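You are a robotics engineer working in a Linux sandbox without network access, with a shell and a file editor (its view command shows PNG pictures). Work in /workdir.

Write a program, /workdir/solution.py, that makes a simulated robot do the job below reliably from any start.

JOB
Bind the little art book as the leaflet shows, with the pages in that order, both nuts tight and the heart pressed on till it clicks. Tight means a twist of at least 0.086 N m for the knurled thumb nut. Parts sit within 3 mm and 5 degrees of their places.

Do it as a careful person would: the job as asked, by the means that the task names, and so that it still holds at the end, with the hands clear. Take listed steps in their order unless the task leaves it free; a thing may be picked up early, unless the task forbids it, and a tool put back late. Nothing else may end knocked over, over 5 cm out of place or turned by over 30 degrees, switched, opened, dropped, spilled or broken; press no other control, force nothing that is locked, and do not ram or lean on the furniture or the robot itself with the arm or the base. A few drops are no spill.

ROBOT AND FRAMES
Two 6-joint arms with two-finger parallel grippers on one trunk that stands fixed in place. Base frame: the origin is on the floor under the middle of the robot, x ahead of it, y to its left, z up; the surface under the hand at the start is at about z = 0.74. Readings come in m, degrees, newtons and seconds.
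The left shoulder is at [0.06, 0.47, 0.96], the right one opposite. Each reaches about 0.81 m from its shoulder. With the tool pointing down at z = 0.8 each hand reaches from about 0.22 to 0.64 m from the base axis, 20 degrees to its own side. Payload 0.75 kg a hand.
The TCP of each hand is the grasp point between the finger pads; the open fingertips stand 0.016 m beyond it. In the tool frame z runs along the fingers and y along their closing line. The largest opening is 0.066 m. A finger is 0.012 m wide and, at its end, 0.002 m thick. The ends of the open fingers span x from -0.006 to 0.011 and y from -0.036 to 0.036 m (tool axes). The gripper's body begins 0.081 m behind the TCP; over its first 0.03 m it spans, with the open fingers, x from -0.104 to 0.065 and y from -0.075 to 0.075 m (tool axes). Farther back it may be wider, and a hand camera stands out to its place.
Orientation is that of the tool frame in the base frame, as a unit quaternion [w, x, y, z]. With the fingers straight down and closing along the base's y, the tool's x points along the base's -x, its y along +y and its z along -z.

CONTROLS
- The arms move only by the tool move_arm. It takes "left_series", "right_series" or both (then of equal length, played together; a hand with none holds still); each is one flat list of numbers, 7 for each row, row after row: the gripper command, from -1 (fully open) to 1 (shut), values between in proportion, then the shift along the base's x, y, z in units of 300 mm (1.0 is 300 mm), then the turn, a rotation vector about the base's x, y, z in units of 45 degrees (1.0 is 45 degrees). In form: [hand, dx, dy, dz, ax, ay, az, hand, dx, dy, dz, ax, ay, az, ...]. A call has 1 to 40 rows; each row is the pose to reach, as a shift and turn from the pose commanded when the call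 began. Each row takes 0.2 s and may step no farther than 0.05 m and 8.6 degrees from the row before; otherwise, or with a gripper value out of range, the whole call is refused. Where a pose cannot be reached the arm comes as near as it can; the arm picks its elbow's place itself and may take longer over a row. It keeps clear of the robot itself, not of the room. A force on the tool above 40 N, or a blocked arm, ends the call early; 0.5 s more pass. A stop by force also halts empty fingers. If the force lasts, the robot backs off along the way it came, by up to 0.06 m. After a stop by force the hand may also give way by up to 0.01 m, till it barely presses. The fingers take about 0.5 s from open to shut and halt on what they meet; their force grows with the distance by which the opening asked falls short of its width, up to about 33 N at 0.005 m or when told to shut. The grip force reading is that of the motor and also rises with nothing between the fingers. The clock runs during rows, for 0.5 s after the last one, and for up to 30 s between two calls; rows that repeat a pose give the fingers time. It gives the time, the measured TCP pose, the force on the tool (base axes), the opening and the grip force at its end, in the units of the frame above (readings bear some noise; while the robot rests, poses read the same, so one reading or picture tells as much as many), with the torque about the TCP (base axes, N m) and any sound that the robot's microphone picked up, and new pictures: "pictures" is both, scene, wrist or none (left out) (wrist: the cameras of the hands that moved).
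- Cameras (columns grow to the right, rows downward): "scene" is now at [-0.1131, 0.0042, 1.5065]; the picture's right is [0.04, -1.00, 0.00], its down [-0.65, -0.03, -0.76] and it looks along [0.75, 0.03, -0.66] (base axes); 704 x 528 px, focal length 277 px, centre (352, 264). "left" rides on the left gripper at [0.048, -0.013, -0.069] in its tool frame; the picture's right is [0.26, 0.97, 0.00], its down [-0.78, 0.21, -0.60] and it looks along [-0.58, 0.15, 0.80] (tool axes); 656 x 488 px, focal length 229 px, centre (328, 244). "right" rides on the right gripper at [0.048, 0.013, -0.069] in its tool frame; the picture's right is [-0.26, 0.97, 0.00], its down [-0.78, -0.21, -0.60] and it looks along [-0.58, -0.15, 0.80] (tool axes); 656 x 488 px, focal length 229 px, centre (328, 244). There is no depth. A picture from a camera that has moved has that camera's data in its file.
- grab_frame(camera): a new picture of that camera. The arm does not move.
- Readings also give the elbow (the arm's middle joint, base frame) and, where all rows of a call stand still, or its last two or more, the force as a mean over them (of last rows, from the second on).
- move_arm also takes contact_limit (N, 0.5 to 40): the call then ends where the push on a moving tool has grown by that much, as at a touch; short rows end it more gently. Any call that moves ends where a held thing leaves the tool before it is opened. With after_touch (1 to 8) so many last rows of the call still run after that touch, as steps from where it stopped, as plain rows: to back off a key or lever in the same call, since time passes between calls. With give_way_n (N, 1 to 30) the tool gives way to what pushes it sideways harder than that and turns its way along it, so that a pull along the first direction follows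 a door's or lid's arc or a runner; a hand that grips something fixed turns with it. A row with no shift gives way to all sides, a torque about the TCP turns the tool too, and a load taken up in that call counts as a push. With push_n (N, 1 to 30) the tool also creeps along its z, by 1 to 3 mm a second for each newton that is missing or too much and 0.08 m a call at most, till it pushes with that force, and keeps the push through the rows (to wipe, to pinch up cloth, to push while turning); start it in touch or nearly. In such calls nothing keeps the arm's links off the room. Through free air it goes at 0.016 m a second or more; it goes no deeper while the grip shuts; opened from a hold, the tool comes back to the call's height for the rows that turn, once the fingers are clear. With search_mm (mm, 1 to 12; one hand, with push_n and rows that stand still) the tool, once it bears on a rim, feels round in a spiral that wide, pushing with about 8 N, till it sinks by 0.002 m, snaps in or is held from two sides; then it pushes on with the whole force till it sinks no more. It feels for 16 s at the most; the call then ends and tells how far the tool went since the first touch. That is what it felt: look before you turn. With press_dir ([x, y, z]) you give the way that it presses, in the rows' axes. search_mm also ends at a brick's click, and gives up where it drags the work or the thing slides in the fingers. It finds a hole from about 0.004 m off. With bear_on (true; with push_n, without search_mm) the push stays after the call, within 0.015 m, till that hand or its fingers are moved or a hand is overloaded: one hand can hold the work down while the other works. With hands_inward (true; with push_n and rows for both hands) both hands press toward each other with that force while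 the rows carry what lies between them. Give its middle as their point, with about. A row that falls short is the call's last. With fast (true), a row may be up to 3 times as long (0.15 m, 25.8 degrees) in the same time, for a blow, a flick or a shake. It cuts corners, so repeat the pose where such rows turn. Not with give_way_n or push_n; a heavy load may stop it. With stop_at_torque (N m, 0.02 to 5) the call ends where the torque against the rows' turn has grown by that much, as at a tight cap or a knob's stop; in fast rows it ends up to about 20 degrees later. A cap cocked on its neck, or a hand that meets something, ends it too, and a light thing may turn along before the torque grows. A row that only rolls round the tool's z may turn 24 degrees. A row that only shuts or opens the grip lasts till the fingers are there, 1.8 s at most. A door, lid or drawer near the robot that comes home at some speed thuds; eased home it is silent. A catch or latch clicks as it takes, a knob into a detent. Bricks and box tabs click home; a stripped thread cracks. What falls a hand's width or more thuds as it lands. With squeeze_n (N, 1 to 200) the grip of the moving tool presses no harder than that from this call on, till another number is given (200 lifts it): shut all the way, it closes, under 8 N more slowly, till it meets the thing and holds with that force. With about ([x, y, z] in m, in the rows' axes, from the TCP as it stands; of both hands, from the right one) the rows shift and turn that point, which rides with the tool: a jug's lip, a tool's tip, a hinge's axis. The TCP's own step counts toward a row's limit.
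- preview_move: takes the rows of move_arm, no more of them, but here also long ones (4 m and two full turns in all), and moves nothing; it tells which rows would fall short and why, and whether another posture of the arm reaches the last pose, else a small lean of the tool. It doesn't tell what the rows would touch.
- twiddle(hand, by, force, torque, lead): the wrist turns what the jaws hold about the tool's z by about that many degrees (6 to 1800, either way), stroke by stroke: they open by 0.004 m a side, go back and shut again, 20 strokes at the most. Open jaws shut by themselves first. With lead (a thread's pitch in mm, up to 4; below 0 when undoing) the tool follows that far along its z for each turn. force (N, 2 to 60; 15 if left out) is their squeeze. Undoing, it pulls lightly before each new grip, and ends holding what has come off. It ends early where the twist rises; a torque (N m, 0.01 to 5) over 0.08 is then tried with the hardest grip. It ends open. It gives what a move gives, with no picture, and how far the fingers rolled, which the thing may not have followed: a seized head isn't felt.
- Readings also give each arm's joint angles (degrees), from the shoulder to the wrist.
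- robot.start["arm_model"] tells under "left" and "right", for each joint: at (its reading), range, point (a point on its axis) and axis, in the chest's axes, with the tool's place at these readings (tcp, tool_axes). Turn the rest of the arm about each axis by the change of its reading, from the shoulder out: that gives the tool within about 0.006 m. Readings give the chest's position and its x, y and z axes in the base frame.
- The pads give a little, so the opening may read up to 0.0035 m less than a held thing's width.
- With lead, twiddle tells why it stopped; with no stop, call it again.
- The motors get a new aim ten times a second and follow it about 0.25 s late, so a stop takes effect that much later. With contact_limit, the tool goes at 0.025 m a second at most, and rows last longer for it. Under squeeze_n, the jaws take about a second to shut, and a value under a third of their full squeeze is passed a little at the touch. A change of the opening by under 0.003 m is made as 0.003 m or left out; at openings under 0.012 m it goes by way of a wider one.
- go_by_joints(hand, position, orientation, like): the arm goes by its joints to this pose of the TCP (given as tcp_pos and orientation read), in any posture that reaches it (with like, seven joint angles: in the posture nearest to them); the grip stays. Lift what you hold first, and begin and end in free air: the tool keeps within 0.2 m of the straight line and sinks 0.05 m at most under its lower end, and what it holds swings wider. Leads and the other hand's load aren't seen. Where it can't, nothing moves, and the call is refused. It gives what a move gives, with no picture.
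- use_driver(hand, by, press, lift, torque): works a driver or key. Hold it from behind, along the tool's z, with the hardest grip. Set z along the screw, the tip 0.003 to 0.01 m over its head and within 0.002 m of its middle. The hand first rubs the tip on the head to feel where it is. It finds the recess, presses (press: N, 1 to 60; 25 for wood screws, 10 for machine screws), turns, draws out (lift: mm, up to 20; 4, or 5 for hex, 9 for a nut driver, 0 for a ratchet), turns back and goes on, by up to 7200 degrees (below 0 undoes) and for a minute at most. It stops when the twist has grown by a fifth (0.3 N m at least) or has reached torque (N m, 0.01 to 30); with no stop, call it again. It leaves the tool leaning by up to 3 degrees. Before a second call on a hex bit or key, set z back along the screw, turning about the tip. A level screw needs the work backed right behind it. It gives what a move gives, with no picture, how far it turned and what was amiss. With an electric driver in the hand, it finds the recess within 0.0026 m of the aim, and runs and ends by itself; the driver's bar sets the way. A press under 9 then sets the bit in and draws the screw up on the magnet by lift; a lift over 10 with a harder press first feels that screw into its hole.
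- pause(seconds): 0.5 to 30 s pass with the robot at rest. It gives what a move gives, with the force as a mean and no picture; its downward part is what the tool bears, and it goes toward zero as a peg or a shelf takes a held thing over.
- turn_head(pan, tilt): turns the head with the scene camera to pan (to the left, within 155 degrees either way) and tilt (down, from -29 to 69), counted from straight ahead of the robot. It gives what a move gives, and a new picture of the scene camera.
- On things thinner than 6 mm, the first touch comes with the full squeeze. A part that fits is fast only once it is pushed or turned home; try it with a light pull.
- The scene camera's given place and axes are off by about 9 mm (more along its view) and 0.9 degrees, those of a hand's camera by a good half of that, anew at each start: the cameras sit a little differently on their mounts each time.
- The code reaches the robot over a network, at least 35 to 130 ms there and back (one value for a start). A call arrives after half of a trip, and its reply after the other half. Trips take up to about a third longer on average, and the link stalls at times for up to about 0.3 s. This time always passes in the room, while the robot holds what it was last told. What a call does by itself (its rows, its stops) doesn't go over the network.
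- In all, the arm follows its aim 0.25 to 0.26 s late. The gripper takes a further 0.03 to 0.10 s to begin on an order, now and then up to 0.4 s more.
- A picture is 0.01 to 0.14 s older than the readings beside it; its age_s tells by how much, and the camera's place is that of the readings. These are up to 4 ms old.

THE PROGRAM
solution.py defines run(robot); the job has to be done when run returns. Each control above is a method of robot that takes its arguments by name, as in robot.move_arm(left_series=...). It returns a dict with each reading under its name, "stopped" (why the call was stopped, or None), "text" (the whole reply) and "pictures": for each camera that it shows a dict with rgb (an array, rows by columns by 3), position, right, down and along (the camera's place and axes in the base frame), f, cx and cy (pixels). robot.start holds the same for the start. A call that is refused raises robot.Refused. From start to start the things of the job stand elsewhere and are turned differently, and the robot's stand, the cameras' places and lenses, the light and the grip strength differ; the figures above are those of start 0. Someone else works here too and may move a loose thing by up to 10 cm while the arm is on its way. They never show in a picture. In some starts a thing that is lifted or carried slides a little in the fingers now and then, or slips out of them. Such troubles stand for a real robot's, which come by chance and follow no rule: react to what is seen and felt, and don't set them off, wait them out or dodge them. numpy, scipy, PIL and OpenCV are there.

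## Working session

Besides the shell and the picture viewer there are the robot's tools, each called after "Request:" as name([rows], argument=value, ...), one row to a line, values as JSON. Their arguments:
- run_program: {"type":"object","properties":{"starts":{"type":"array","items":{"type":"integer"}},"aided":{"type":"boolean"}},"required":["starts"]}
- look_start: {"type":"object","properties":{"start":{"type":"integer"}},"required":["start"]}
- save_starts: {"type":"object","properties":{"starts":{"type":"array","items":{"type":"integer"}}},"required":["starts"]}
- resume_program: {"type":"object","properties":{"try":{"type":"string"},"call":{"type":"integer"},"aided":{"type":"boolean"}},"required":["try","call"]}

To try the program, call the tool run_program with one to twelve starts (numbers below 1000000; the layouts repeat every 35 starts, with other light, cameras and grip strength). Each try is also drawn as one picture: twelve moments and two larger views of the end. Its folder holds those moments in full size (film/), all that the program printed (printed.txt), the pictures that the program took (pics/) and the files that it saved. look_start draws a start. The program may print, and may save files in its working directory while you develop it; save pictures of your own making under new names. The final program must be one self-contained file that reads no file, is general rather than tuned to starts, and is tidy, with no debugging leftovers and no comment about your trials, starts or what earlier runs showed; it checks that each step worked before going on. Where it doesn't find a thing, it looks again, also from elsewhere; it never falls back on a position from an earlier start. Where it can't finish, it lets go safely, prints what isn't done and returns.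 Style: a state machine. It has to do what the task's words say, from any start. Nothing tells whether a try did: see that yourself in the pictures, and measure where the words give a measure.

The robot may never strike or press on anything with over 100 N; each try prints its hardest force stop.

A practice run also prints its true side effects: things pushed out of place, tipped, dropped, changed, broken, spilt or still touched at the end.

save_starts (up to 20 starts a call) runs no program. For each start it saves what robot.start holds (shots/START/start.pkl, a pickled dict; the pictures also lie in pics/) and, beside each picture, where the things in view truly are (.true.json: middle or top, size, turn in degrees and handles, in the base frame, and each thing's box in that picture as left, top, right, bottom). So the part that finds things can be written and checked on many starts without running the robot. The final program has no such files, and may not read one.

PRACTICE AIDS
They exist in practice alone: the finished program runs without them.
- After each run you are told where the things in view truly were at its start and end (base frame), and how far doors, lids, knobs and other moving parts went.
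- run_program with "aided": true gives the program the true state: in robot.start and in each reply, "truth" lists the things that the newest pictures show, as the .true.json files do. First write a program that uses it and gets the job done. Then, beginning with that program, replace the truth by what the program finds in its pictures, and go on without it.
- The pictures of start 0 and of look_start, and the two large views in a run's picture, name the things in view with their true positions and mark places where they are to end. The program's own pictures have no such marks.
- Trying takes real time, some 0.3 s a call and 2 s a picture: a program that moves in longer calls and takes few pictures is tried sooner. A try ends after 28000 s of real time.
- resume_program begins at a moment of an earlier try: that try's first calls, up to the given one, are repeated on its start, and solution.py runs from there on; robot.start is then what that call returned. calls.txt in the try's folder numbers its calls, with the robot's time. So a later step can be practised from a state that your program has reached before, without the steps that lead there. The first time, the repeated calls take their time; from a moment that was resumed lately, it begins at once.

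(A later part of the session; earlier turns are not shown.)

```bash
cd /workdir; cat src/a_core.py src/b_parts.py
```

```text
"""Bind the art book: stack pages, spacers and front cover on the posts, screw on the nuts, press on the heart."""

import itertools
from dataclasses import dataclass, field

import cv2
import numpy as np
from scipy.ndimage import gaussian_filter1d, map_coordinates
from scipy.optimize import least_squares
from scipy.spatial.transform import Rotation

np.set_printoptions(linewidth=200, suppress=True)  #DEV
MM = 0.001
DEG = np.pi / 180


def log(*a):  #DEV
    with open("notes.txt", "a") as f:  #DEV
        print(*[np.round(x, 2) if isinstance(x, (np.ndarray, float, np.floating)) else x for x in a], file=f)  #DEV


class Setback(Exception):
    """A step has not worked; the state machine decides how to go on."""


# ---------------------------------------------------------------------------------------------
# Poses, as 4 x 4 matrices
# ---------------------------------------------------------------------------------------------

def shift(x=0.0, y=0.0, z=0.0):
    pose = np.eye(4)
    pose[:3, 3] = x, y, z
    return pose


def turn(axis, angle):
    i, j = {"x": (1, 2), "y": (2, 0), "z": (0, 1)}[axis]
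    pose = np.eye(4)
    pose[i, i] = pose[j, j] = np.cos(angle)
    pose[j, i], pose[i, j] = np.sin(angle), -np.sin(angle)
    return pose


def rigid(position, rotation):
    pose = shift(*position)
    pose[:3, :3] = rotation
    return pose


def nudge(step):
    """The pose for a shift (step[:3]) and a rotation vector (step[3:])."""
    return rigid(step[:3], cv2.Rodrigues(np.array(step[3:], float))[0])


def inverse(pose):
    return rigid(-pose[:3, 3] @ pose[:3, :3], pose[:3, :3].T)


def apply(pose, points):
    return np.asarray(points) @ pose[:3, :3].T + pose[:3, 3]


def gap(start, end):
    """Shift and rotation vector from one pose to another, in the axes that both are given in."""
    rotation = Rotation.from_matrix(end[:3, :3] @ start[:3, :3].T)
    return np.r_[end[:3, 3] - start[:3, 3], rotation.as_rotvec()]


def moved(pose, step):
    """The pose after a step as gap gives it."""
    return rigid(pose[:3, 3] + step[:3], nudge(step)[:3, :3] @ pose[:3, :3])


def level(x, y, z, yaw):
    return shift(x, y, z) @ turn("z", yaw)


def yaw_of(pose):
    return np.arctan2(pose[1, 0], pose[0, 0])


def wrap(angle):
    return (angle + np.pi) % (2 * np.pi) - np.pi


def distance(a, b):
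    """Distance of two poses as seen from above."""
    return np.hypot(*(a[:2, 3] - b[:2, 3]))


def pointing(yaw, lean=0.0):
    """A tool that points down. At yaw 0 its camera is on the robot's side; a lean about the
    closing line takes the wrist toward the camera's side."""
    return turn("z", yaw) @ turn("y", np.pi - lean)


# ---------------------------------------------------------------------------------------------
# The arms
# ---------------------------------------------------------------------------------------------

UPPER_ARM = np.array([0.06, 0.0, 0.3])
FOREARM, HAND = 0.3, 0.1998
WRIST_REACH = 0.595
FULL_OPENING = 0.066
FINGERTIP = np.array([3.7, 0.0, 15.7]) * MM
LINK_MASSES = 0.8, 0.7, 0.9
# A joint trails its aim by sag + sense * friction; both grow with the joint's load (deg, deg / N m).
SAG = np.array([[0, -0.146, 0.457, 0.016, 0, 0], [0, -0.139, -0.3, -0.67, -0.24, 0]]) * DEG
FRICTION = np.array([[0.18, 0.104, 0.2, 0.05, 0.05, 0.3], [0, 0.081, 0.053, 0.34, 0.39, 0]]) * DEG


def pose_read(reply, side):
    w, x, y, z = reply[side + "_orientation"]
    return rigid(reply[side + "_tcp_pos"], Rotation.from_quat([x, y, z, w]).as_matrix())


def camera_given(picture):
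    axes = np.array([picture["right"], picture["down"], picture["along"]]).T
    return rigid(picture["position"], Rotation.from_matrix(axes).as_matrix())


class Arm:
    """One arm: its kinematics, the flaws of its readings, and moves that make up for friction."""

    # The flaws are what the readings do not show: joint zeros, the shoulder's pose, the camera's mount.
    spread = np.r_[[3 * DEG] * 6, [6 * MM] * 3, [0.5 * DEG] * 3, [5 * MM] * 3, [0.5 * DEG] * 3]

    def __init__(self, robot, side):
        self.robot, self.side = robot, side
        self.sign = 1 if side == "left" else -1
        model = robot.start["arm_model"][side]
        self.shoulder = np.round(np.add(robot.start["chest position"], model["point"][1]), 3)
        self.limits = np.delete(model["range"], 2, axis=0).T * DEG
        self.mount = rigid(
            np.array([47.8, -12.7 * self.sign, -69.4]) * MM,
            Rotation.from_matrix([[0.2559 * self.sign, -0.7756, -0.5772],
                                  [0.9667, 0.2053 * self.sign, 0.1528 * self.sign],
                                  [0.0, -0.5969, 0.8022]]).as_matrix())
        self.flaws = np.zeros(18)
        self.grip = -1.0
        self.aim = None
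        self.sense = np.zeros(6)
        self.extra_lag = {1: np.zeros(6), -1: np.zeros(6)}
        self.note(robot.start)

    # Kinematics

    def chain(self, q):
        """The frames of the six joints for the ideal arm; the last one is the tool's."""
        base = shift(*self.shoulder) @ turn("z", -self.sign * q[0])
        upper = base @ turn("y", q[1])
        elbow = upper @ shift(*UPPER_ARM) @ turn("y", q[2])
        fore = elbow @ shift(z=FOREARM) @ turn("z", -self.sign * q[3])
        wrist = fore @ turn("y", q[4])
        return base, upper, elbow, fore, wrist, wrist @ shift(z=HAND) @ turn("z", -self.sign * q[5])

    def ideal_joints(self, tool):
        wrist = tool[:3, 3] - HAND * tool[:3, 2] - self.shoulder
        span, upper = np.linalg.norm(wrist), np.linalg.norm(UPPER_ARM)
        kink = np.arctan2(UPPER_ARM[0], UPPER_ARM[2])
        bend = np.arccos(np.clip((span**2 - upper**2 - FOREARM**2) / (2 * upper * FOREARM), -1, 1))
        pan = np.arctan2(wrist[1], wrist[0])
        lift = (np.arccos(wrist[2] / span) - kink
                - np.arctan2(FOREARM * np.sin(bend), upper + FOREARM * np.cos(bend)))
        rest = (turn("z", pan) @ turn("y", lift + bend + kink))[:3, :3].T @ tool[:3, :3]
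        return np.array([-self.sign * pan, lift, bend + kink,
                         -self.sign * np.arctan2(rest[1, 2], rest[0, 2]),
                         np.arccos(np.clip(rest[2, 2], -1, 1)),
                         -self.sign * np.arctan2(rest[2, 1], -rest[2, 0])])

    def footing(self, flaws):
        return shift(*self.shoulder) @ nudge(flaws[6:12]) @ shift(*-self.shoulder)

    def tool_at(self, q, flaws=None):
        """Where the tool truly is when the joints read q."""
        flaws = self.flaws if flaws is None else flaws
        return self.footing(flaws) @ self.chain(q + flaws[:6])[-1]

    def camera_in_tool(self):
        return moved(self.mount, self.flaws[12:])

    def camera_at(self, q, flaws):
        return self.tool_at(q, flaws) @ moved(self.mount, flaws[12:])

    def joints_for(self, tool):
        """The joint readings that truly put the tool there."""
        return self.ideal_joints(inverse(self.footing(self.flaws)) @ tool) - self.flaws[:6]

    def spare(self, tool):
        """How much reach is left at that pose; negative where the arm cannot get there."""
        q = self.joints_for(tool)
        if np.any(q < self.limits[0] + 4 * DEG) or np.any(q > self.limits[1] - 4 * DEG) or q[4] < 20 * DEG:
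            return -1.0
        wrist = apply(inverse(self.footing(self.flaws)) @ tool, [0, 0, -HAND])
        return min(WRIST_REACH - np.linalg.norm(wrist - self.shoulder),
                   WRIST_REACH - np.linalg.norm(self.chain(q)[3][:3, 3] - self.shoulder) + 6 * MM)

    @property
    def tool(self):
        return self.tool_at(self.joints)

    def lag(self, q, sense):
        """How far each joint's aim has to lie beyond q while the joint runs in that sense."""
        frames = self.chain(q)
        origins = np.array([frame[:3, 3] for frame in frames])
        axes = np.array([f[:3, 1] if k in (1, 2, 4) else -self.sign * f[:3, 2] for k, f in enumerate(frames)])
        centres = (origins[1] + origins[2]) / 2, (origins[2] + origins[3]) / 2, apply(frames[4], [0, 0, 0.08])
        load = np.zeros(6)
        for mass, centre, joints in zip(LINK_MASSES, centres, (2, 3, 5)):
            torque = np.cross(centre - origins, [0, 0, -9.81 * mass])
            load[:joints] += (axes * torque).sum(1)[:joints]
        extra = ((1 + sense) * self.extra_lag[1] + (1 - sense) * self.extra_lag[-1]) / 2
        return SAG[0] + SAG[1] * load + sense * (FRICTION[0] + FRICTION[1] * abs(load)) + extra

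    # Moves

    def note(self, reply):
        """Take in a reply. Joint angles and tool pose are both rounded, so they are fitted together."""
        self.reply = reply
        q = np.delete(reply[self.side + "_joint angles"], 2) * DEG
        here, rounding = self.chain(q)[-1], np.array([0.1 * MM] * 3 + [0.115 * DEG] * 3)
        slopes = np.array([gap(here, self.chain(q + 1e-4 * unit)[-1]) / 1e-4 / rounding for unit in np.eye(6)]).T
        miss = gap(here, pose_read(reply, self.side)) / rounding
        self.joints = q + np.linalg.solve(slopes.T @ slopes + np.eye(6) / (0.1 * DEG) ** 2, slopes.T @ miss)
        self.opening = reply[self.side + "_grip_width"]
        self.force = np.array(reply[self.side + "_force"])
        return reply

    def take_aim(self):
        """Give the arm an absolute aim at its present place, so that later rows have a known origin."""
        self.sense = np.zeros(6)
        self.aim = self.chain(self.joints + self.lag(self.joints, self.sense))[-1]
        x, y, z, w = Rotation.from_matrix(self.aim[:3, :3]).as_quat().tolist()
        self.note(self.robot.go_by_joints(hand=self.side, position=self.aim[:3, 3].tolist(), orientation=[w, x, y, z]))

    def play(self, aims, **options):
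        """Play aims (poses of the ideal arm) as rows. Returns why they were stopped, if they were."""
        for first in range(0, len(aims), 40):
            rows = []
            for aim in aims[first:first + 40]:
                step = gap(self.aim, aim) / ([0.3] * 3 + [45 * DEG] * 3)
                rows += [float(self.grip), *np.round(step, 7).tolist()]
            self.note(self.robot.move_arm(**{self.side + "_series": rows}, **options))
            self.aim = aim
            if self.reply["stopped"]:
                self.aim, self.sense = pose_read(self.reply, self.side), np.zeros(6)
                return self.reply["stopped"]
        return None

    def line(self, start, end, shares):
        """Poses on the straight way between two others; the tool turns as the joints take it."""
        first, last = self.joints_for(start), self.joints_for(end)
        return [rigid(start[:3, 3] + share * (end - start)[:3, 3], self.tool_at(first + share * (last - first))[:3, :3])
                for share in shares]

    def glide(self, *goals, speed=0.12, **options):
        """Take the tool along straight lines through true poses; good to a millimetre or two."""
        aims, here = [self.aim], self.tool
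        q = start = last = self.joints
        for goal in goals:
            way, change = (goal - here)[:3, 3], self.joints_for(goal) - self.joints_for(here)
            rows = int(max(np.linalg.norm(way) / (0.2 * speed), abs(change).max() / (6 * DEG))) + 2
            for pose in self.line(here, goal, (1 - np.cos(np.linspace(0, np.pi, rows + 1)[1:])) / 2):
                q = self.joints_for(pose)
                running = abs(q - last) > 0.05 * DEG
                self.sense, last = np.where(running, np.sign(q - last), self.sense), np.where(running, q, last)
                origin = aims[-1]
                step = gap(origin, self.chain(q + self.lag(q, self.sense))[-1])
                pieces = int(max(np.linalg.norm(step[:3]) / 0.045, np.linalg.norm(step[3:]) / (8 * DEG))) + 1
                aims += [moved(origin, step * (k + 1) / pieces) for k in range(pieces)]
            here = goal
        stopped = self.play(aims[1:], **options)
        if not stopped:
            miss = np.clip(q - self.joints, -0.4 * DEG, 0.4 * DEG) * (abs(q - start) > 0.5 * DEG)
            for sense, extra in self.extra_lag.items():
                extra += 0.15 * miss * (self.sense == sense)
        return stopped

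    def creep(self, step, rows=1, **options):
        """Shift the aim without turning it. The motors follow that far more finely than a turn,
        provided that the joints already run in that sense."""
        ideal = self.chain(self.joints)[-1]
        probes = [self.ideal_joints(shift(*unit * MM) @ ideal) for unit in np.eye(3)]
        slopes = np.array([self.tool_at(q)[:3, 3] - self.tool[:3, 3] for q in probes]).T / MM
        step, before = np.linalg.solve(slopes, step), self.joints
        stopped = self.play([shift(*step * (k + 1) / rows) @ self.aim for k in range(rows)], **options)
        self.sense = np.where(abs(self.joints - before) > 0.15 * DEG, np.sign(self.joints - before), self.sense)
        return stopped

    def home_in(self, goal, held, tolerance, tries=3):
        """Bring the frame `held` (given in the tool) onto goal. It comes down from one side, so that
        no joint has to reverse on the way or in a descent after it. Returns the sideways miss."""
        tool = goal @ inverse(held)
        outward = (apply(tool, [0, 0, -HAND]) - self.shoulder) * [1, 1, 0]
        outward /= np.linalg.norm(outward)
        axes = np.array([outward, np.cross([0, 0, 1], outward), [0, 0, 1]])
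        slant = np.array([1.0, 0.8, 2.5]) * MM
        for _ in range(tries):
            self.glide(shift(*7 * slant @ axes) @ tool, shift(*3.5 * slant @ axes) @ tool, speed=0.06)
            if abs(gap(self.tool @ held, goal)[5]) > tolerance / (40 * MM) + 0.2 * DEG and _ < tries - 1:
                continue
            for lead in (1.6, 0.5, 0.0, 0.0, 0.0):
                miss = axes @ gap(self.tool @ held, goal)[:3]
                step = np.minimum(miss + lead * slant, 0)
                if lead == 0 and np.hypot(*step[:2]) < tolerance / 2 and step[2] > -0.8 * MM:
                    break
                if self.creep(step @ axes):
                    raise Setback("the hand met something on its way down")
            miss = np.hypot(*gap(self.tool @ held, goal)[:2])
            if miss < tolerance:
                break
        return miss

    def set_opening(self, opening, **options):
        self.grip = float(np.clip(1 - 2 * opening / FULL_OPENING, -1, 1))
        self.play([self.aim] * 2, **options)
# ---------------------------------------------------------------------------------------------
# The parts
# ---------------------------------------------------------------------------------------------

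MAT_TOP, RAIL_TOP = 0.746, 0.753
POSTS = np.array([[-36.0, 0.0, 0.0], [36.0, 0.0, 0.0]]) * MM
PAGE_ORDER = "blue", "purple", "pink", "orange", "yellow", "green", "red"

# Colours as multiples of the mat's grey, and how much their brightness varies.
PALETTE = {
    "blue": (0.78, 1.27, 1.92, 0.3), "purple": (1.04, 0.62, 1.36, 0.3), "pink": (2.22, 1.13, 1.59, 0.3),
    "orange": (2.01, 1.11, 0.48, 0.3), "yellow": (2.2, 1.89, 0.61, 0.25), "green": (0.74, 1.3, 0.68, 0.3),
    "red": (1.74, 0.53, 0.48, 0.3), "white": (2.15, 2.08, 1.93, 0.25), "dark": (0.55, 0.55, 0.56, 0.2),
    "crimson": (1.8, 0.4, 0.78, 0.3), "maroon": (0.65, 0.1, 0.24, 0.35),
    "brass": (1.3, 0.97, 0.29, 0.3), "dull brass": (0.48, 0.34, 0.07, 0.4), "bright brass": (2.4, 2.2, 1.2, 0.12),
    "mat": (1.0, 1.0, 1.0, 0.2), "wood": (1.62, 1.33, 0.93, 0.25), "black": (0.2, 0.2, 0.2, 0.3),
}
BRASS = "brass", "dull brass", "bright brass"


def circle(x, radius, corners):
    angles = np.linspace(0, 2 * np.pi, corners, endpoint=False)
    return np.c_[x + radius * np.cos(angles), radius * np.sin(angles)]


class Shape:
    """A flat part, from the outlines of its top face in mm; its frame lies in that face.
    A board is seen by its top face, a chunky part by its whole silhouette."""

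    def __init__(self, rim, thickness, holes=(), symmetry=1, chunky=False):
        self.thickness, self.symmetry, self.chunky = thickness * MM, symmetry, chunky
        self.outlines = [np.array(rim) * MM] + [hole[::-1] * MM for hole in holes]
        self.middle = np.r_[(self.outlines[0].min(0) + self.outlines[0].max(0)) / 2, 0]
        self.size = np.ptp(self.outlines[0], axis=0)
        points, tangents = [], []
        for outline in self.outlines:
            for start, side in zip(outline, np.roll(outline, -1, axis=0) - outline):
                count = int(np.linalg.norm(side) / (4.5 * MM)) + 1
                points += [np.r_[start + side * (k + 0.5) / count, 0] for k in range(count)]
                tangents += [np.r_[side / np.linalg.norm(side), 0]] * count
        self.points, self.tangents = np.array(points), np.array(tangents)

    def contour(self, eye):
        """Points of the outline as seen from eye, their tangents, and the depth of the side face below them."""
        if not self.chunky:
            return self.points, self.tangents, self.thickness
        facing = (np.cross(self.tangents, [0, 0, 1]) * (eye - self.points)).sum(1) > 0
        return self.points - np.outer(facing, [0, 0, self.thickness]), self.tangents, 0.0


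class Pins:
    """Upright round pins, with their tips in the plane of the frame."""

    def __init__(self, tips, radius, length):
        self.tips, self.radius, self.length = tips, radius, length

    def contour(self, eye):
        points, tangents = [], []
        for tip in self.tips:
            bearing = np.arctan2(*(tip - eye)[1::-1])
            for angle in np.linspace(-90, 90, 9) * DEG:
                rim = shift(*tip) @ turn("z", bearing + angle) @ shift(self.radius, 0, -0.4 * MM)
                points, tangents = points + [rim[:3, 3]], tangents + [rim[:3, 1]]
                for depth in np.linspace(0, self.length, 5)[1:] if abs(angle) > 89 * DEG else ():
                    points, tangents = points + [rim[:3, 3] - [0, 0, depth]], tangents + [[0, 0, -np.sign(angle)]]
        return np.array(points), np.array(tangents), 0.0


def rectangle(width):
    """A board's rim. Its origin is between the two holes, with x along the spine and y toward it."""
    return [[-55, 9 - width], [55, 9 - width], [55, 9], [-55, 9]]


def heart_outline():
    t = -np.radians(np.r_[15:165:10, 180, 205:355:10])
    return np.c_[16 * np.sin(t) ** 3, 13 * np.cos(t) - 5 * np.cos(2 * t) - 2 * np.cos(3 * t) - np.cos(4 * t)] * 30 / 32


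HOLES = circle(-36, 3.25, 8), circle(36, 3.25, 8)
PAGE = Shape(rectangle(58), 3.0, HOLES)
SPACER = Shape(rectangle(18), 4.0, HOLES, symmetry=2)
FRONT_COVER = Shape(rectangle(58), 4.0)
BACK_COVER = Shape(rectangle(58), 6.0, chunky=True)
NUT = Shape(circle(0, 10.4, 32), 11.0, symmetry=12, chunky=True)
HEART = Shape(heart_outline(), 10.5, chunky=True)
POST_HEIGHT = 55 * MM
STUD = np.array([0.0, -28.0, 4.0]) * MM


def lattice(xs, ys, zs):
    return np.array(list(itertools.product(xs, ys, zs)), float) * MM


# What tells a part from its likes and from itself turned round: points of it, their colours, and
# how well these have to match.
MARKS = {
    PAGE: (lattice((-37, -35, 35, 37), (-1, 1), [0]), ("black", "dark", "mat", "maroon", "dull brass"), 0.25),
    SPACER: (lattice((-37, -35, 35, 37), (-1, 1), [0]), ("black", "dark", "mat", "dull brass"), 0.25),
    FRONT_COVER: (lattice([*range(-48, -16, 3), *range(17, 49, 3)], (-31, -29, -27), [0]), ("white", "wood", "mat"), 0.3),
    BACK_COVER: (lattice((-36, 36), [0], range(15, 55, 2)), BRASS, 0.2),
    NUT: (lattice((-8, -4, 4, 8), (-6, 6), (-2, -8)), BRASS, 0.2),
    HEART: (lattice((-8, -4, 4, 8), (-2, 2, 6), [0]), ("crimson", "maroon", "pink"), 0.3),
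}


@dataclass(eq=False)
class Part:
    name: str
    shape: Shape
    colours: tuple
    pose: np.ndarray = None

    @property
    def middle(self):
        return apply(self.pose, self.shape.middle)

    def corners(self):
        """The corners of the body in its own frame."""
        return np.array([[x, y, z] for x, y in self.shape.outlines[0] for z in (0, -self.shape.thickness)])

    def underside(self):
        """Points all over the part's bottom face, in its own frame."""
        rim = self.shape.points - self.shape.middle
        return np.concatenate([rim, rim / 2]) + self.shape.middle - [0, 0, self.shape.thickness]
```

```bash
cd /workdir; cat src/c_vision.py src/d_room.py
```

```text
# ---------------------------------------------------------------------------------------------
# Seeing
# ---------------------------------------------------------------------------------------------

# Two convex pieces of a finger in the tool's frame (mm), y counted outward from its pad.
FINGER_PIECES = (
    [[-1.3, 0, 15.7], [8.7, 0, 15.7], [8.2, 6, 11.2], [-23, 6, -54.5], [5.5, 4, -34.5], [24, 28, -53.5], [-35, 24, -71]],
    [[-11, 5.5, 0], [27, 20, -48], [28.5, 26, -47.5], [29, 8, -50.5], [26.5, 26, -54], [-9, 6, -66], [18, 27, -68.5],
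     [-12, 5, -80], [-38, 40, -98.5]])


def likeness(colours, names):
    """For colours relative to the mat: the odds that they show one of these entries of the palette.
    White and dark parts differ from the mat in brightness alone; for them it is a measure that
    rises by about 1 at their edge, in light and shade alike."""
    if names == ("white",):
        return np.log(np.clip(colours.min(-1), 0.55, 2.5)) / 0.9
    if names == ("dark",):
        return -np.log(np.clip(colours.max(-1), 0.2, 1.15)) / 0.45

    def traits(rgb):
        red, green, blue = np.moveaxis(np.log(np.asarray(rgb, np.float32) + 0.15), -1, 0)
        return red - green, blue - green, (red + green + blue) / 3

    seen, odds = traits(colours), {}
    for entry, (*rgb, spread) in PALETTE.items():
        misses = [(a - b) / s for a, b, s in zip(seen, traits(rgb), (0.12, 0.12, spread))]
        odds[entry] = (1 + sum(miss**2 for miss in misses) / 6) ** -4
    return sum(odds[name] for name in names) / (sum(odds.values()) + 0.002)


# How far off a guess at a pose may be, along and about the part's axes.
AT_REST = np.array([15 * MM, 15 * MM, 0.3 * MM, 0.002, 0.002, 0.2])
ANYHOW = np.array([10 * MM, 10 * MM, 4 * MM, 0.06, 0.06, 0.2])


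class Head:
    """The scene camera; its flaws are a shift and a turn."""

    spread = np.r_[[30 * MM] * 3, [3 * DEG] * 3]

    def __init__(self):
        self.flaws = np.zeros(6)

    @staticmethod
    def camera_at(given, flaws):
        return moved(given, flaws)


class View:
    """A picture, with the head or arm that took it."""

    def __init__(self, picture, bearer):
        self.bearer, self.rgb = bearer, picture["rgb"].astype(np.float32)
        self.focal, self.centre = picture["f"], np.array([picture["cx"], picture["cy"]]) - 0.5
        self.stance = camera_given(picture)
        if isinstance(bearer, Arm):
            self.stance, self.opening = bearer.ideal_joints(self.stance @ inverse(bearer.mount)), bearer.opening
        self.mask_fingers()

    def mask_fingers(self):
        self.clear = np.ones(self.rgb.shape[:2], np.uint8)
        if isinstance(self.bearer, Arm):
            mount = inverse(self.bearer.camera_in_tool())
            for piece, side in itertools.product(FINGER_PIECES, (1, -1)):
                self.hide(apply(mount, (np.array(piece) * MM + [0, self.opening / 2, 0]) * [1, side, 1]), 5)

    @property
    def camera(self):
        return self.bearer.camera_at(self.stance, self.bearer.flaws)

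    def pixels(self, points):
        """Project points that are given in the camera's frame."""
        return self.focal * points[..., :2] / np.maximum(points[..., 2:], 4 * MM) + self.centre

    def hide(self, corners, margin):
        """Mask a convex body, given by its corners in the camera's frame."""
        hull = cv2.convexHull(np.round(self.pixels(corners)).astype(np.int32))
        cv2.fillConvexPoly(self.clear, hull, 0)
        cv2.polylines(self.clear, [hull], True, 0, 2 * margin)

    def shows(self, points):
        """The share of some points in the room that are in clear sight."""
        seen = apply(inverse(self.camera), points)
        grid = np.clip(self.pixels(seen), -99, 9999).astype(np.float32)[None]
        return np.mean(cv2.remap(self.clear, grid, None, cv2.INTER_NEAREST)[0] * (seen[:, 2] > 20 * MM))

    def sample(self, pixels):
        """Colours relative to the mat at a grid of pixels, and whether these are in clear sight."""
        grid = np.clip(pixels, -99, 9999).astype(np.float32)
        colours = cv2.remap(self.rgb, grid, None, cv2.INTER_CUBIC, borderMode=cv2.BORDER_REPLICATE)
        return np.maximum(colours, 0) / self.bearer.grey, cv2.remap(self.clear, grid, None, cv2.INTER_NEAREST) > 0


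def mat_grey(views):
    """The colour of the mat in the pictures of one camera: the commonest grey on the table."""
    grid = np.stack(np.meshgrid(np.arange(0.3, 0.66, 0.004), np.arange(-0.3, 0.55, 0.004), MAT_TOP), -1)[:, :, 0]
    greys = []
    for view in views:
        view.bearer.grey = np.ones(3, np.float32)
        colours, clear = view.sample(view.pixels(apply(inverse(view.camera), grid)))
        top = colours.max(-1)
        greys.append(colours[clear & (top - colours.min(-1) < 0.22 * top) & (top > 65) & (top < 165)])
    return np.median(np.concatenate(greys), axis=0)


@dataclass
class Edges:
    """Points of a part, and for each a line in a picture on which it has been seen."""
    view: View
    points: np.ndarray
    pixels: np.ndarray
    normals: np.ndarray
    weights: np.ndarray
    expected: int

    def misses(self, seen):
        """The weighted misses in pixels, for the part at that pose in the camera's frame."""
        return ((self.view.pixels(apply(seen, self.points)) - self.pixels) * self.normals).sum(1) * self.weights


def find_edges(view, part, pose, reach):
    """Search for a part's outline within reach pixels of where that pose puts it."""
    seen = inverse(view.camera) @ pose
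    outline, tangents, depth = part.shape.contour(inverse(seen)[:3, 3])
    points = apply(seen, outline)
    pixels = view.pixels(points)
    along = view.pixels(apply(seen, outline + 0.1 * MM * tangents)) - pixels
    normals = np.c_[-along[:, 1], along[:, 0]] / (np.linalg.norm(along, axis=1, keepdims=True) + 1e-9)
    blur = max(1.2, reach / 5)
    step = blur / 3
    offsets = step * np.arange(-int(reach / step) - 7, int(reach / step) + 8)
    colours, clear = view.sample(pixels[:, None] + offsets[:, None] * normals[:, None])
    leaving = -7.5 * gaussian_filter1d(likeness(colours, part.colours), 3, axis=1, order=1)
    contrast = np.linalg.norm(gaussian_filter1d(colours, 1.2, axis=1, order=1), axis=2)
    clear = cv2.erode(clear.astype(np.uint8), np.ones((1, 9), np.uint8))
    score = np.maximum(leaving, 0) * contrast * clear
    rows, best = np.arange(len(points)), 7 + (score * np.exp(-(offsets / reach) ** 2 / 2))[:, 7:-7].argmax(1)
    before, peak, after = (score[rows, best + k] for k in (-1, 0, 1))
    found = (leaving[rows, best] > 0.35) & (np.minimum(before, after) > 0) & (peak > np.maximum(before, after))
    offset = offsets[best] + step * (after - before) / np.maximum(2 * (2 * peak - before - after), 1e-9)
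    # Where a side face shows beside the top face, the edge is less sure.
    flank = ((view.pixels(points - depth * seen[:3, 2]) - pixels) * normals).sum(1)
    weights = 1 / np.hypot(blur / 4, 0.6 * np.maximum(flank, 0))
    in_sight = (clear[:, len(offsets) // 2] > 0) & (points[:, 2] > 20 * MM)
    found &= points[:, 2] > 20 * MM
    return Edges(view, outline[found], (pixels + offset[:, None] * normals)[found], normals[found],
                 weights[found], in_sight.sum())


def adjust(misses, start, spread, centre=0.0, rounds=3):
    """Robust least squares. Returns the values and their covariance."""
    values = np.array(start, float)
    for _ in range(rounds):
        miss = misses(values)
        slopes = np.array([misses(values + 1e-5 * unit) - miss for unit in np.eye(len(values))]).T / 1e-5
        step = np.zeros(len(values))
        for scale in (4.0, 2.0, 2.0):
            trust = 1 / (1 + ((miss + slopes @ step) / scale) ** 2)
            covariance = np.linalg.inv((slopes.T * trust) @ slopes + np.diag(np.asarray(spread) ** -2.0))
            step = -covariance @ (slopes.T @ (trust * miss) + (values - centre) / np.square(spread))
        values += step
    return values, covariance


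def slid(pose, step):
    """A pose after a shift (step[:2]) and a turn (step[2]) in its own plane."""
    return pose @ level(step[0], step[1], 0, step[2])


def calibrate(views, parts, reaches):
    """Fit the flaws of the arms and cameras, and the poses of parts at rest, to all the pictures."""
    bearers = list(dict.fromkeys(view.bearer for view in views))
    cuts = np.cumsum([len(bearer.flaws) for bearer in bearers])
    spread = np.concatenate([bearer.spread for bearer in bearers] + [[20 * MM, 20 * MM, 0.2]] * len(parts))
    for reach in reaches:
        found = {view: [(k, edges) for k, part in enumerate(parts)
                        for edges in [find_edges(view, part, part.pose, reach)] if len(edges.points) > 8]
                 for view in views}
        cameras = {}

        def unpack(values):
            *flaws, steps = np.split(values, cuts)
            return dict(zip(bearers, flaws)), [slid(p.pose, step) for p, step in zip(parts, steps.reshape(-1, 3))]

        def misses(values):
            flaws, poses = unpack(values)
            result = []
            for view, sightings in found.items():
                key = view, flaws[view.bearer].tobytes()
                if key not in cameras:
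                    cameras[key] = inverse(view.bearer.camera_at(view.stance, flaws[view.bearer]))
                result += [edges.misses(cameras[key] @ poses[k]) for k, edges in sightings]
            return np.concatenate(result)

        start = np.concatenate([bearer.flaws for bearer in bearers] + [np.zeros(3 * len(parts))])
        values, covariance = adjust(misses, start, spread, rounds=1)
        miss = misses(values)
        flaws, poses = unpack(values)
        for bearer in bearers:
            bearer.flaws = flaws[bearer]
        for part, pose in zip(parts, poses):
            part.pose = pose
        for view in views:
            view.mask_fingers()
    return miss, covariance, found


class Plan:
    """A level patch of the table seen from straight above, pieced together from several views."""

    def __init__(self, views, low, high, z, cell):
        self.low, self.z, self.cell = np.array(low[:2]), z, cell
        xs, ys = (np.arange(a, b, cell) for a, b in zip(low[:2], high[:2]))
        self.grid = np.stack(np.meshgrid(xs, ys, z), -1)[:, :, 0]
        total, weight = np.zeros(self.grid.shape, np.float32), np.zeros(self.grid.shape[:2], np.float32)
        for view in views:
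            camera = view.camera
            points = apply(inverse(camera), self.grid)
            colours, clear = view.sample(view.pixels(points))
            distances = np.linalg.norm(points, axis=2)
            share = clear * (points[..., 2] > 20 * MM) * ((camera[2, 3] - z) / distances**2 / 5) ** 4
            total, weight = total + colours * share[..., None], weight + share
        self.known = weight > 1e-5
        self.colours = (total / np.maximum(weight, 1e-9)[..., None]).astype(np.float32)

    def stamp(self, shape, yaw, radius):
        """The top face of a shape, turned by yaw about its middle, as a picture."""
        picture = np.zeros((2 * radius + 1, 2 * radius + 1), np.uint8)
        outlines = [((outline - shape.middle[:2]) @ turn("z", yaw)[:2, :2].T / self.cell + radius) * 16
                    for outline in shape.outlines]
        return cv2.fillPoly(picture, [np.round(outline).astype(np.int32) for outline in outlines], 1, shift=4)

    def within(self, shape, pose, margin):
        """The cells that lie in the box round a shape."""
        local = apply(inverse(pose), self.grid) - shape.middle
        return (abs(local[..., :2]) < shape.size / 2 + margin).all(-1)

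    def spot(self, part, count, taken):
        """The best places for a part, outside the cells that are taken: where its colour is
        inside its outline and not round it."""
        shape, known = part.shape, (self.known & ~taken).astype(np.float32)
        like = likeness(self.colours, part.colours).astype(np.float32) * known
        band = max(2, round(5 * MM / self.cell))
        radius = int(np.linalg.norm(shape.size) / 2 / self.cell) + band + 1
        disc = cv2.getStructuringElement(cv2.MORPH_ELLIPSE, (2 * band + 1,) * 2)
        best, best_yaw = np.full(like.shape, -1.0), np.zeros(like.shape)
        for yaw in np.arange(0, 2 * np.pi / shape.symmetry, max(6 * DEG, 3 / radius)):
            face = self.stamp(shape, yaw, radius)
            means, sight = [], 1.0
            for zone, enough in (face - cv2.erode(face, disc, iterations=2), 0.75), (cv2.dilate(face, disc) - face, 0.5):
                kernel = (zone / zone.sum()).astype(np.float32)
                alike, seen = (cv2.filter2D(a, -1, kernel, borderType=cv2.BORDER_CONSTANT) for a in (like, known))
                means.append(alike / np.maximum(seen, 0.05))
                sight = sight * np.minimum(seen / enough, 1) ** 2
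            score = (means[0] - means[1]) * sight
            best, best_yaw = np.maximum(best, score), np.where(score > best, yaw, best_yaw)
        places = []
        for _ in range(count):
            cell = np.unravel_index(best.argmax(), best.shape)
            pose = level(*self.grid[cell], best_yaw[cell]) @ shift(*-shape.middle)
            places.append((best[cell], pose))
            best[self.within(shape, pose, 0.4 * shape.size)] = -1
        return places


def fit(views, part, guess, spread, reaches=(8, 4, 2)):
    """Refine a part's pose; spread tells how far off the guess may be, along and about the part's
    axes. Also gives the number of edge points that agree, and their share of those in sight."""
    cameras, step = [inverse(view.camera) for view in views], np.zeros(6)
    for reach in reaches:
        found = [find_edges(view, part, guess @ nudge(step), reach) for view in views]

        def misses(trial):
            pose = guess @ nudge(trial)
            return np.concatenate([edges.misses(camera @ pose) for edges, camera in zip(found, cameras)])

        step, _ = adjust(misses, step, spread, rounds=2)
    agreeing = np.sum(abs(misses(step)) < 2.5)
    return guess @ nudge(step), agreeing, agreeing / max(1, sum(edges.expected for edges in found))


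def marks_seen(views, part, pose):
    """How well a part's marks show at that pose, as a multiple of what is needed."""
    points, names, needed = MARKS[part.shape]
    samples = [view.sample(view.pixels(apply(inverse(view.camera) @ pose, points))[None]) for view in views]
    colours = np.concatenate([colours[clear] for colours, clear in samples])
    return likeness(colours, names).mean() / needed if len(colours) else 0.0


def right_way_round(views, part, pose):
    """A board's outline fits in two ways; its marks tell which is the true one."""
    turned = pose @ shift(*part.shape.middle) @ turn("z", np.pi) @ shift(*-part.shape.middle)
    two_ways = part.shape in (PAGE, FRONT_COVER, BACK_COVER)
    return turned if two_ways and marks_seen(views, part, turned) > marks_seen(views, part, pose) else pose


def examine(views, part, guess):
    """The pose of a part that lies near a guess, or None if the pictures do not show it there."""
    middle = apply(guess, part.shape.middle)
    views = sorted((view for view in views if view.shows(middle[None])),
                   key=lambda view: np.linalg.norm(view.camera[:3, 3] - middle))[:6]
    if not views:
        return None
    free = np.array([1, 1, 1, 1, 1, 1e-3 if part.shape is NUT else 1])
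    pose = right_way_round(views, part, fit(views, part, guess, AT_REST * free, (14, 8, 5))[0])
    pose, count, share = fit(views, part, pose, ANYHOW * free, (6, 4, 2, 2))
    log("   examine", part.name, len(views), count, share, marks_seen(views, part, pose), pose[:3, 3] * 1000, Rotation.from_matrix(pose[:3, :3]).as_euler("xyz") / DEG)  #DEV
    sure = count >= 12 and share > 0.4 and marks_seen(views, part, pose) > 1
    return pose if sure and pose[2, 3] > MAT_TOP - 4 * MM else None
# ---------------------------------------------------------------------------------------------
# Room to move
# ---------------------------------------------------------------------------------------------

STAND_FRONT, STAND_TOP = 0.168, 0.83
FINGER_LINES = np.concatenate([np.linspace(a, b, 8) for piece in FINGER_PIECES
                               for a, b in itertools.combinations(piece, 2)]) * MM
BODY = np.array([[x, y, z] for z in (-75, -110, -160, -220) for x in np.linspace(-110, 70, 16)
                 for y in np.linspace(-80, 80, 15) if z == -75 or abs(y) == 80 or x in (-110, 70)]) * MM


def hand_points(opening):
    finger = FINGER_LINES + [0, opening / 2, 0]
    return np.concatenate([finger, finger * [1, -1, 1], BODY])


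class Relief:
    """The heights of what is on the table, as a grid."""

    cell, low = 1.5 * MM, np.array([0.0, -0.7])

    def __init__(self, other=None):
        self.heights = np.full((700, 1100), MAT_TOP, np.float32) if other is None else other.heights.copy()

    def cells(self, points):
        return np.clip(np.round((points[..., :2] - self.low) / self.cell), 0, [699, 1099]).astype(np.int32)

    def add(self, corners, margin, z=None):
        """Enter a convex body with a margin round it; it is as high as its highest corner."""
        hull = cv2.convexHull(self.cells(np.asarray(corners))[:, ::-1].copy())
        mask = cv2.fillConvexPoly(np.zeros(self.heights.shape, np.uint8), hull, 1)
        cv2.polylines(mask, [hull], True, 1, max(1, round(2 * margin / self.cell)))
        np.maximum(self.heights, np.max(corners, axis=0)[2] if z is None else z, out=self.heights, where=mask > 0)

    def clearance(self, points):
        rows, columns = self.cells(points).T
        return (points[:, 2] - self.heights[rows, columns]).min()
```

```bash
cd /workdir; cat src/e_work.py; cat dev/harness.py; cat solution.py; ls dev runs
```

```text
# ---------------------------------------------------------------------------------------------
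# Looking about
# ---------------------------------------------------------------------------------------------

# Hand poses for the first pictures: yaw, lean and the camera's height over the table.
SURVEY_LOOKS = ((90, -25, 0.15), (60, -10, 0.2), (0, -15, 0.16), (-50, 15, 0.2), (-90, 20, 0.17), (0, 15, 0.19),
                (100, 0, 0.17))


class Workshop:
    """What the robot knows of the table, and how it moves and looks about there."""

    def __init__(self, robot):
        self.robot, self.head = robot, Head()
        self.arms = [Arm(robot, side) for side in ("left", "right")]
        self.pages = [Part(colour + " page", PAGE, (colour,)) for colour in PAGE_ORDER]
        self.spacers = [Part("spacer", SPACER, ("white",)) for _ in self.pages]
        self.front = Part("front cover", FRONT_COVER, ("dark",))
        self.back = Part("back cover", BACK_COVER, ("dark",))
        self.nuts = [Part("nut", NUT, (*BRASS, "yellow", "white")) for _ in POSTS]
        self.heart = Part("heart", HEART, ("crimson", "maroon", "pink"))
        self.loose = [*self.pages, *self.spacers, self.front, *self.nuts, self.heart]
        self.bound = [self.back]
        self.load, self.active = {}, None
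        self.furniture = Relief()
        self.furniture.add([[0, -1, 0], [STAND_FRONT, -1, 0], [STAND_FRONT, 1, 0], [0, 1, 0]], 0, STAND_TOP)

    # Room

    @property
    def tips(self):
        """The frame between the tips of the posts."""
        return self.back.pose @ shift(z=POST_HEIGHT)

    def relief(self, without=()):
        relief = Relief(self.furniture)
        carried = [part for part, _ in self.load.values()]
        for part in self.loose + self.bound:
            if part.pose is not None and part not in carried and part not in without:
                top = apply(part.pose, part.corners())
                relief.add(top, 1.5 * MM, top[:, 2].max() + (3 * MM if part.shape is PAGE else 0))
        if self.back.pose is not None and self.back not in carried and self.back not in without:
            for tip in apply(self.tips, POSTS):
                relief.add([tip], 7 * MM)
        return relief

    def moving_points(self, arm):
        """The hand and what it carries, in the tool's frame."""
        points = hand_points(max(arm.opening, FULL_OPENING * (1 - arm.grip) / 2))
        if arm not in self.load:
            return points
        part, held = self.load[arm]
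        return np.concatenate([points, apply(held, part.underside())])

    def travel(self, arm, goal, margin=12 * MM):
        """Go up, across and down to a pose, no higher than the way needs."""
        if self.active not in (None, arm):
            self.park(self.active)
        self.active = arm
        relief, points, here = self.relief(), self.moving_points(arm), arm.tool
        for rise, inward in itertools.product(np.arange(0, 0.3, 0.01), (0, 0.05, 0.1)):
            ends = [shift(z=max(0, min(here[2, 3], goal[2, 3]) + rise - pose[2, 3])) @ pose for pose in (here, goal)]
            route = [ends[0], *(shift(-inward) @ end for end in ends if inward), ends[1]]
            poses = [pose for a, b in zip(route, route[1:]) for pose in arm.line(a, b, np.linspace(0, 1, 24))]
            if all(relief.clearance(apply(pose, points)) > margin for pose in poses):
                break
        else:
            raise Setback("there is no free way for the hand")
        route = [pose for last, pose in zip([here] + route, route + [goal]) if abs(gap(last, pose)).max() > 1e-4]
        if arm.glide(*route, speed=0.15 if arm in self.load else 0.22):
            raise Setback("a move was stopped: " + str(arm.reply["stopped"]))

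    def park(self, arm):
        self.active = arm
        self.travel(arm, shift(0.3, 0.5 * arm.sign, 1.03) @ pointing(0))
        self.active = None

    # Pictures

    def snap(self, arm):
        return View(self.robot.grab_frame(camera=arm.side)["pictures"][arm.side], arm)

    def vantage(self, arm, target, yaw, lean, height, relief):
        """A pose with the target in the clear part of the picture, drawn in till it is free and in reach."""
        tool, points = pointing(yaw, lean), self.moving_points(arm)
        sight = tool[:3, :3] @ [-0.25, 0, 1]
        tool[:3, 3] = target + sight / sight[2] * height - tool[:3, :3] @ arm.mount[:3, 3]
        tool[0, 3] = max(tool[0, 3], 0.27)
        home = np.array([0.32, 0.3 * arm.sign, tool[2, 3] + 0.08])
        for share in np.linspace(0, 1, 30):
            pose = shift(*share * (home - tool[:3, 3])) @ tool
            if arm.spare(pose) > 3 * MM and relief.clearance(apply(pose, points)) > 15 * MM:
                return pose
        return None

    def look_at(self, arm, target, yaw, lean, height):
        """A list with one picture of the target, or an empty one if there is no such pose."""
        pose = self.vantage(arm, target, yaw, lean, height, self.relief())
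        if pose is None:
            return []
        self.travel(arm, pose)
        return [self.snap(arm)]

    def overview(self):
        for arm in self.arms:
            self.park(arm)
        return View(self.robot.turn_head(pan=8, tilt=50)["pictures"]["scene"], self.head)

    def search(self, parts, views, low, high):
        """Look for some parts in pictures of a patch of the table, and note those that are found."""
        for part in parts:
            part.pose = None
        for shape, colours in dict.fromkeys((part.shape, part.colours) for part in parts):
            wanted = [part for part in parts if (part.shape, part.colours) == (shape, colours)]
            plan = Plan(views, low, high, MAT_TOP + (6 if shape is BACK_COVER else 10) * MM, 2 * MM)
            rows, columns = np.moveaxis(self.furniture.cells(plan.grid), -1, 0)
            taken = (self.furniture.heights[rows, columns] > 0.77) | (plan.grid[..., 0] < 0.19)
            for other in self.loose + self.bound:
                if other.pose is not None and other is not self.carried():
                    taken |= plan.within(other.shape, other.pose, 1 * MM)
            for score, guess in plan.spot(wanted[0], len(wanted) + 8, taken):
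                pose = examine(views, wanted[0], guess) if score > 0.2 else None
                if pose is not None and not self.occupied(apply(pose, shape.middle)):
                    wanted.pop(0).pose = pose
                    if not wanted:
                        break

    def carried(self):
        return next((part for part, _ in self.load.values()), None)

    def occupied(self, point):
        """Whether another part is known to have its middle there."""
        return any(np.linalg.norm(part.middle - point) < 8 * MM for part in self.loose if part.pose is not None)

    def survey(self):
        """Find the pages, calibrate both arms on them, and find everything else."""
        for arm in self.arms:
            arm.take_aim()
        scene = self.overview()
        self.head.grey = mat_grey([scene])
        plan = Plan([scene], (0.2, -0.45), (0.8, 0.75), RAIL_TOP + PAGE.thickness, 3 * MM)
        for page in self.pages:
            page.pose = plan.spot(page, 1, ~plan.known)[0][1]
        bare, self.furniture = self.furniture, Relief(self.furniture)
        far = max(page.middle[0] for page in self.pages) + 0.07
        self.furniture.add([[0, -1, 0], [1, -1, 0], [1, 1, 0], [0, 1, 0]], 0, 0.815)
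        self.furniture.add([[far, -1, 0], [1, -1, 0], [1, 1, 0], [far, 1, 0]], 0, 1.05)
        views = []
        for arm in self.arms:
            nearest = sorted(self.pages, key=lambda page: np.linalg.norm(page.middle - arm.shoulder))
            targets = [page.middle for page in nearest[:4 if arm.sign > 0 else 3]]
            low, high = np.min([page.middle for page in self.pages], 0), np.max([page.middle for page in self.pages], 0)
            looks = list(zip(SURVEY_LOOKS + SURVEY_LOOKS[::-1], itertools.cycle(targets)))
            y = low[1] + (0.175 if arm.sign > 0 else -0.1)
            looks += [((yaw, -15, 0.17), np.array([x, y, low[2]]))
                      for yaw, x in ((90, low[0]), (30, low[0] + 0.05), (90, high[0] - 0.03), (20, high[0] - 0.03))]
            own = [view for (yaw, lean, height), target in looks
                   for view in self.look_at(arm, target, arm.sign * yaw * DEG, lean * DEG, height)]
            arm.grey = mat_grey(own)
            views += own
        self.furniture = bare
        calibrate([scene] + views, self.pages, (60, 60, 40, 30, 20, 12, 6))
        for page in self.pages:
            page.pose = right_way_round(views, page, page.pose)
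        self.enter_leaflet(scene)
        patch = low[:2] - (0.12, 0.3), high[:2] + (0.17, 0.15)
        self.search(self.spacers, views, *patch)
        boards = [part for part in self.pages + self.spacers if part.pose is not None]
        for part in boards:
            part.pose = level(*part.pose[:2, 3], RAIL_TOP + part.shape.thickness, yaw_of(part.pose))
        miss, _, _ = calibrate([scene] + views, boards, (4, 3, 2, 2))
        log("calibrated", len(views), len(miss), np.median(abs(miss)))  #DEV
        self.search([self.back, self.front, *self.nuts, self.heart], views + [scene], *patch)
        self.enter_mat(boards)

    def enter_leaflet(self, scene):
        """The leaflet is the white thing that leans back behind the mat."""
        far, middle = max(page.middle[0] for page in self.pages), np.mean([page.middle[1] for page in self.pages])
        plan = Plan([scene], (far + 0.06, middle - 0.6), (far + 0.4, middle + 0.4), MAT_TOP - 4 * MM, 3 * MM)
        darkest, brightest = plan.colours.min(-1), plan.colours.max(-1)
        white = cv2.morphologyEx(((darkest > 1.35) & (brightest < 1.3 * darkest)).astype(np.uint8),
                                 cv2.MORPH_CLOSE, np.ones((5, 5)))
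        count, labels, stats, _ = cv2.connectedComponentsWithStats(white)
        for label in range(1, count):
            if stats[label, cv2.CC_STAT_AREA] > 1000:
                for step in range(8):
                    self.furniture.add(plan.grid[labels == label] + [0.02 * step, 0, 0], 6 * MM, 0.78 + 0.036 * step)

    def enter_mat(self, boards):
        """The mat reaches at least as far as the boards on it, and these lie across pairs of rails."""
        yaw = np.angle(np.mean([np.exp(2j * (yaw_of(part.pose) + np.pi / 2)) for part in boards])) / 2 - np.pi / 2
        corners = apply(turn("z", -yaw), np.concatenate([apply(part.pose, part.corners()) for part in boards]))
        low, high = corners.min(0), corners.max(0)
        self.mat = turn("z", yaw) @ shift(*(low + high)[:2] / 2, MAT_TOP)
        self.mat_size = (high - low)[:2] + 10 * MM
        for part, side in itertools.product(boards, (-1, 1)):
            x = apply(inverse(self.mat), part.middle)[0] + side * 24 * MM
            ends = [[x, end * self.mat_size[1] / 2, RAIL_TOP - MAT_TOP] for end in (-1, 1)]
            self.furniture.add(apply(self.mat, ends), 4.5 * MM)
"""dev only: records what the robot replies, and plays it back offline."""
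import pickle, numpy as np, cv2, os, sys, time, traceback
def strip(r):
    r=dict(r)
    if r.get('pictures'): r['pictures']={k:{a:b for a,b in p.items() if a!='rgb'} for k,p in r['pictures'].items()}
    return r
class Recorder:
    def __init__(s,robot):
        s._r=robot; s.start=robot.start; s.Refused=robot.Refused; s.log=[('start',{},strip(robot.start))]
    def __getattr__(s,name):
        f=getattr(s._r,name)
        def call(**kw):
            try: r=f(**kw)
            except s.Refused as e:
                s.log.append((name,kw,{'refused':str(e)})); raise
            s.log.append((name,kw,strip(r))); return r
        return call
    def save(s): pickle.dump(s.log,open('rec.pkl','wb'))
class End(BaseException): pass
class Player:
    class Refused(Exception): pass
    def __init__(s,d,upto=None,then=None):
        s.d=d; s.log=pickle.load(open(d+'/rec.pkl','rb')); s.i=0; s.index(); s.start=s.get(0); s.upto=upto or len(s.log)-1; s.then=then
        if then: s.Refused=then.Refused
    def index(s):
        import glob
        s.files={}
        for cam in('left','right','scene'):
            fs=sorted(glob.glob(f'{s.d}/pics/*_{cam}.png'),key=lambda f:int(os.path.basename(f).split('_')[0]))
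            ids=[i for i,(n,kw,r) in enumerate(s.log) if cam in (r.get('pictures') or {})]
            if len(fs)!=len(ids): print('picture count differs',cam,len(fs),len(ids))
            s.files.update({(i,cam):f for i,f in zip(ids,fs)})
    def get(s,i):
        r=dict(s.log[i][2])
        if r.get('pictures'): r['pictures']={k:dict(p,rgb=cv2.imread(s.files[i,k])[...,::-1].copy()) for k,p in r['pictures'].items()}
        return r
    def __getattr__(s,name):
        def call(**kw):
            s.i+=1
            if s.i>s.upto:
                if s.then: return getattr(s.then,name)(**kw)
                raise End()
            if s.log[s.i][0]!=name: print('replay differs at',s.i,name,s.log[s.i][0]); raise End()
            if 'refused' in s.log[s.i][2]: raise s.Refused(s.log[s.i][2]['refused'])
            return s.get(s.i)
        return call
import sys; sys.path.insert(0,'/workdir/dev')
from book import *
from harness import Recorder
import pickle
def run(robot):
    robot=Recorder(robot)
    try:
        w=Workshop(robot); w.survey()
        pickle.dump(dict(flaws=[b.flaws for b in(w.head,*w.arms)],grey=[b.grey for b in(w.head,*w.arms)],n=len(robot.log),pages=[p.pose for p in w.pages]),open('cal.pkl','wb'))
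        for a in w.arms:
            ys=[p.middle[1] for p in w.pages]; xs=[p.middle[0] for p in w.pages]
            y=min(ys)+(.175 if a.sign>0 else -.1)
            for x,yaw in((min(xs)+.03,90),(max(xs)-.02,90),(max(xs)-.03,20)):
                w.look_at(a,np.array([x,y,.755]),a.sign*yaw*DEG,-12*DEG,.2)
    finally: robot.save()
dev:
__pycache__
band.py
book.py
build.py
cal1.py
cal2.py
cal3.py
cal4.py
cols.py
cols2.py
fing.pkl
fing.py
fing2.py
fing3.py
fitm.py
fitm2.py
harness.py
jlog.py
kin.py
lib0.py
m1.py
m10.py
m11.py
m2.py
m3.py
m4.py
m5.py
m6.py
m7.py
m8.py
m9.py
meas1.py
mont.py
ortho0.py
reach.py
stand.py
trk.py
trk2.py
vis0.py

runs:
002_start1
003_start0
004_start1
005_start1
006_start1
006_start2
006_start3
006_start7
007_start1
008_start1
008_start7
009_start7
010_start7
011_start7
012_start0
012_start10
012_start11
012_start14
012_start4
012_start7
013_start14
014_start0
014_start10
014_start11
014_start2
014_start4
014_start7
```

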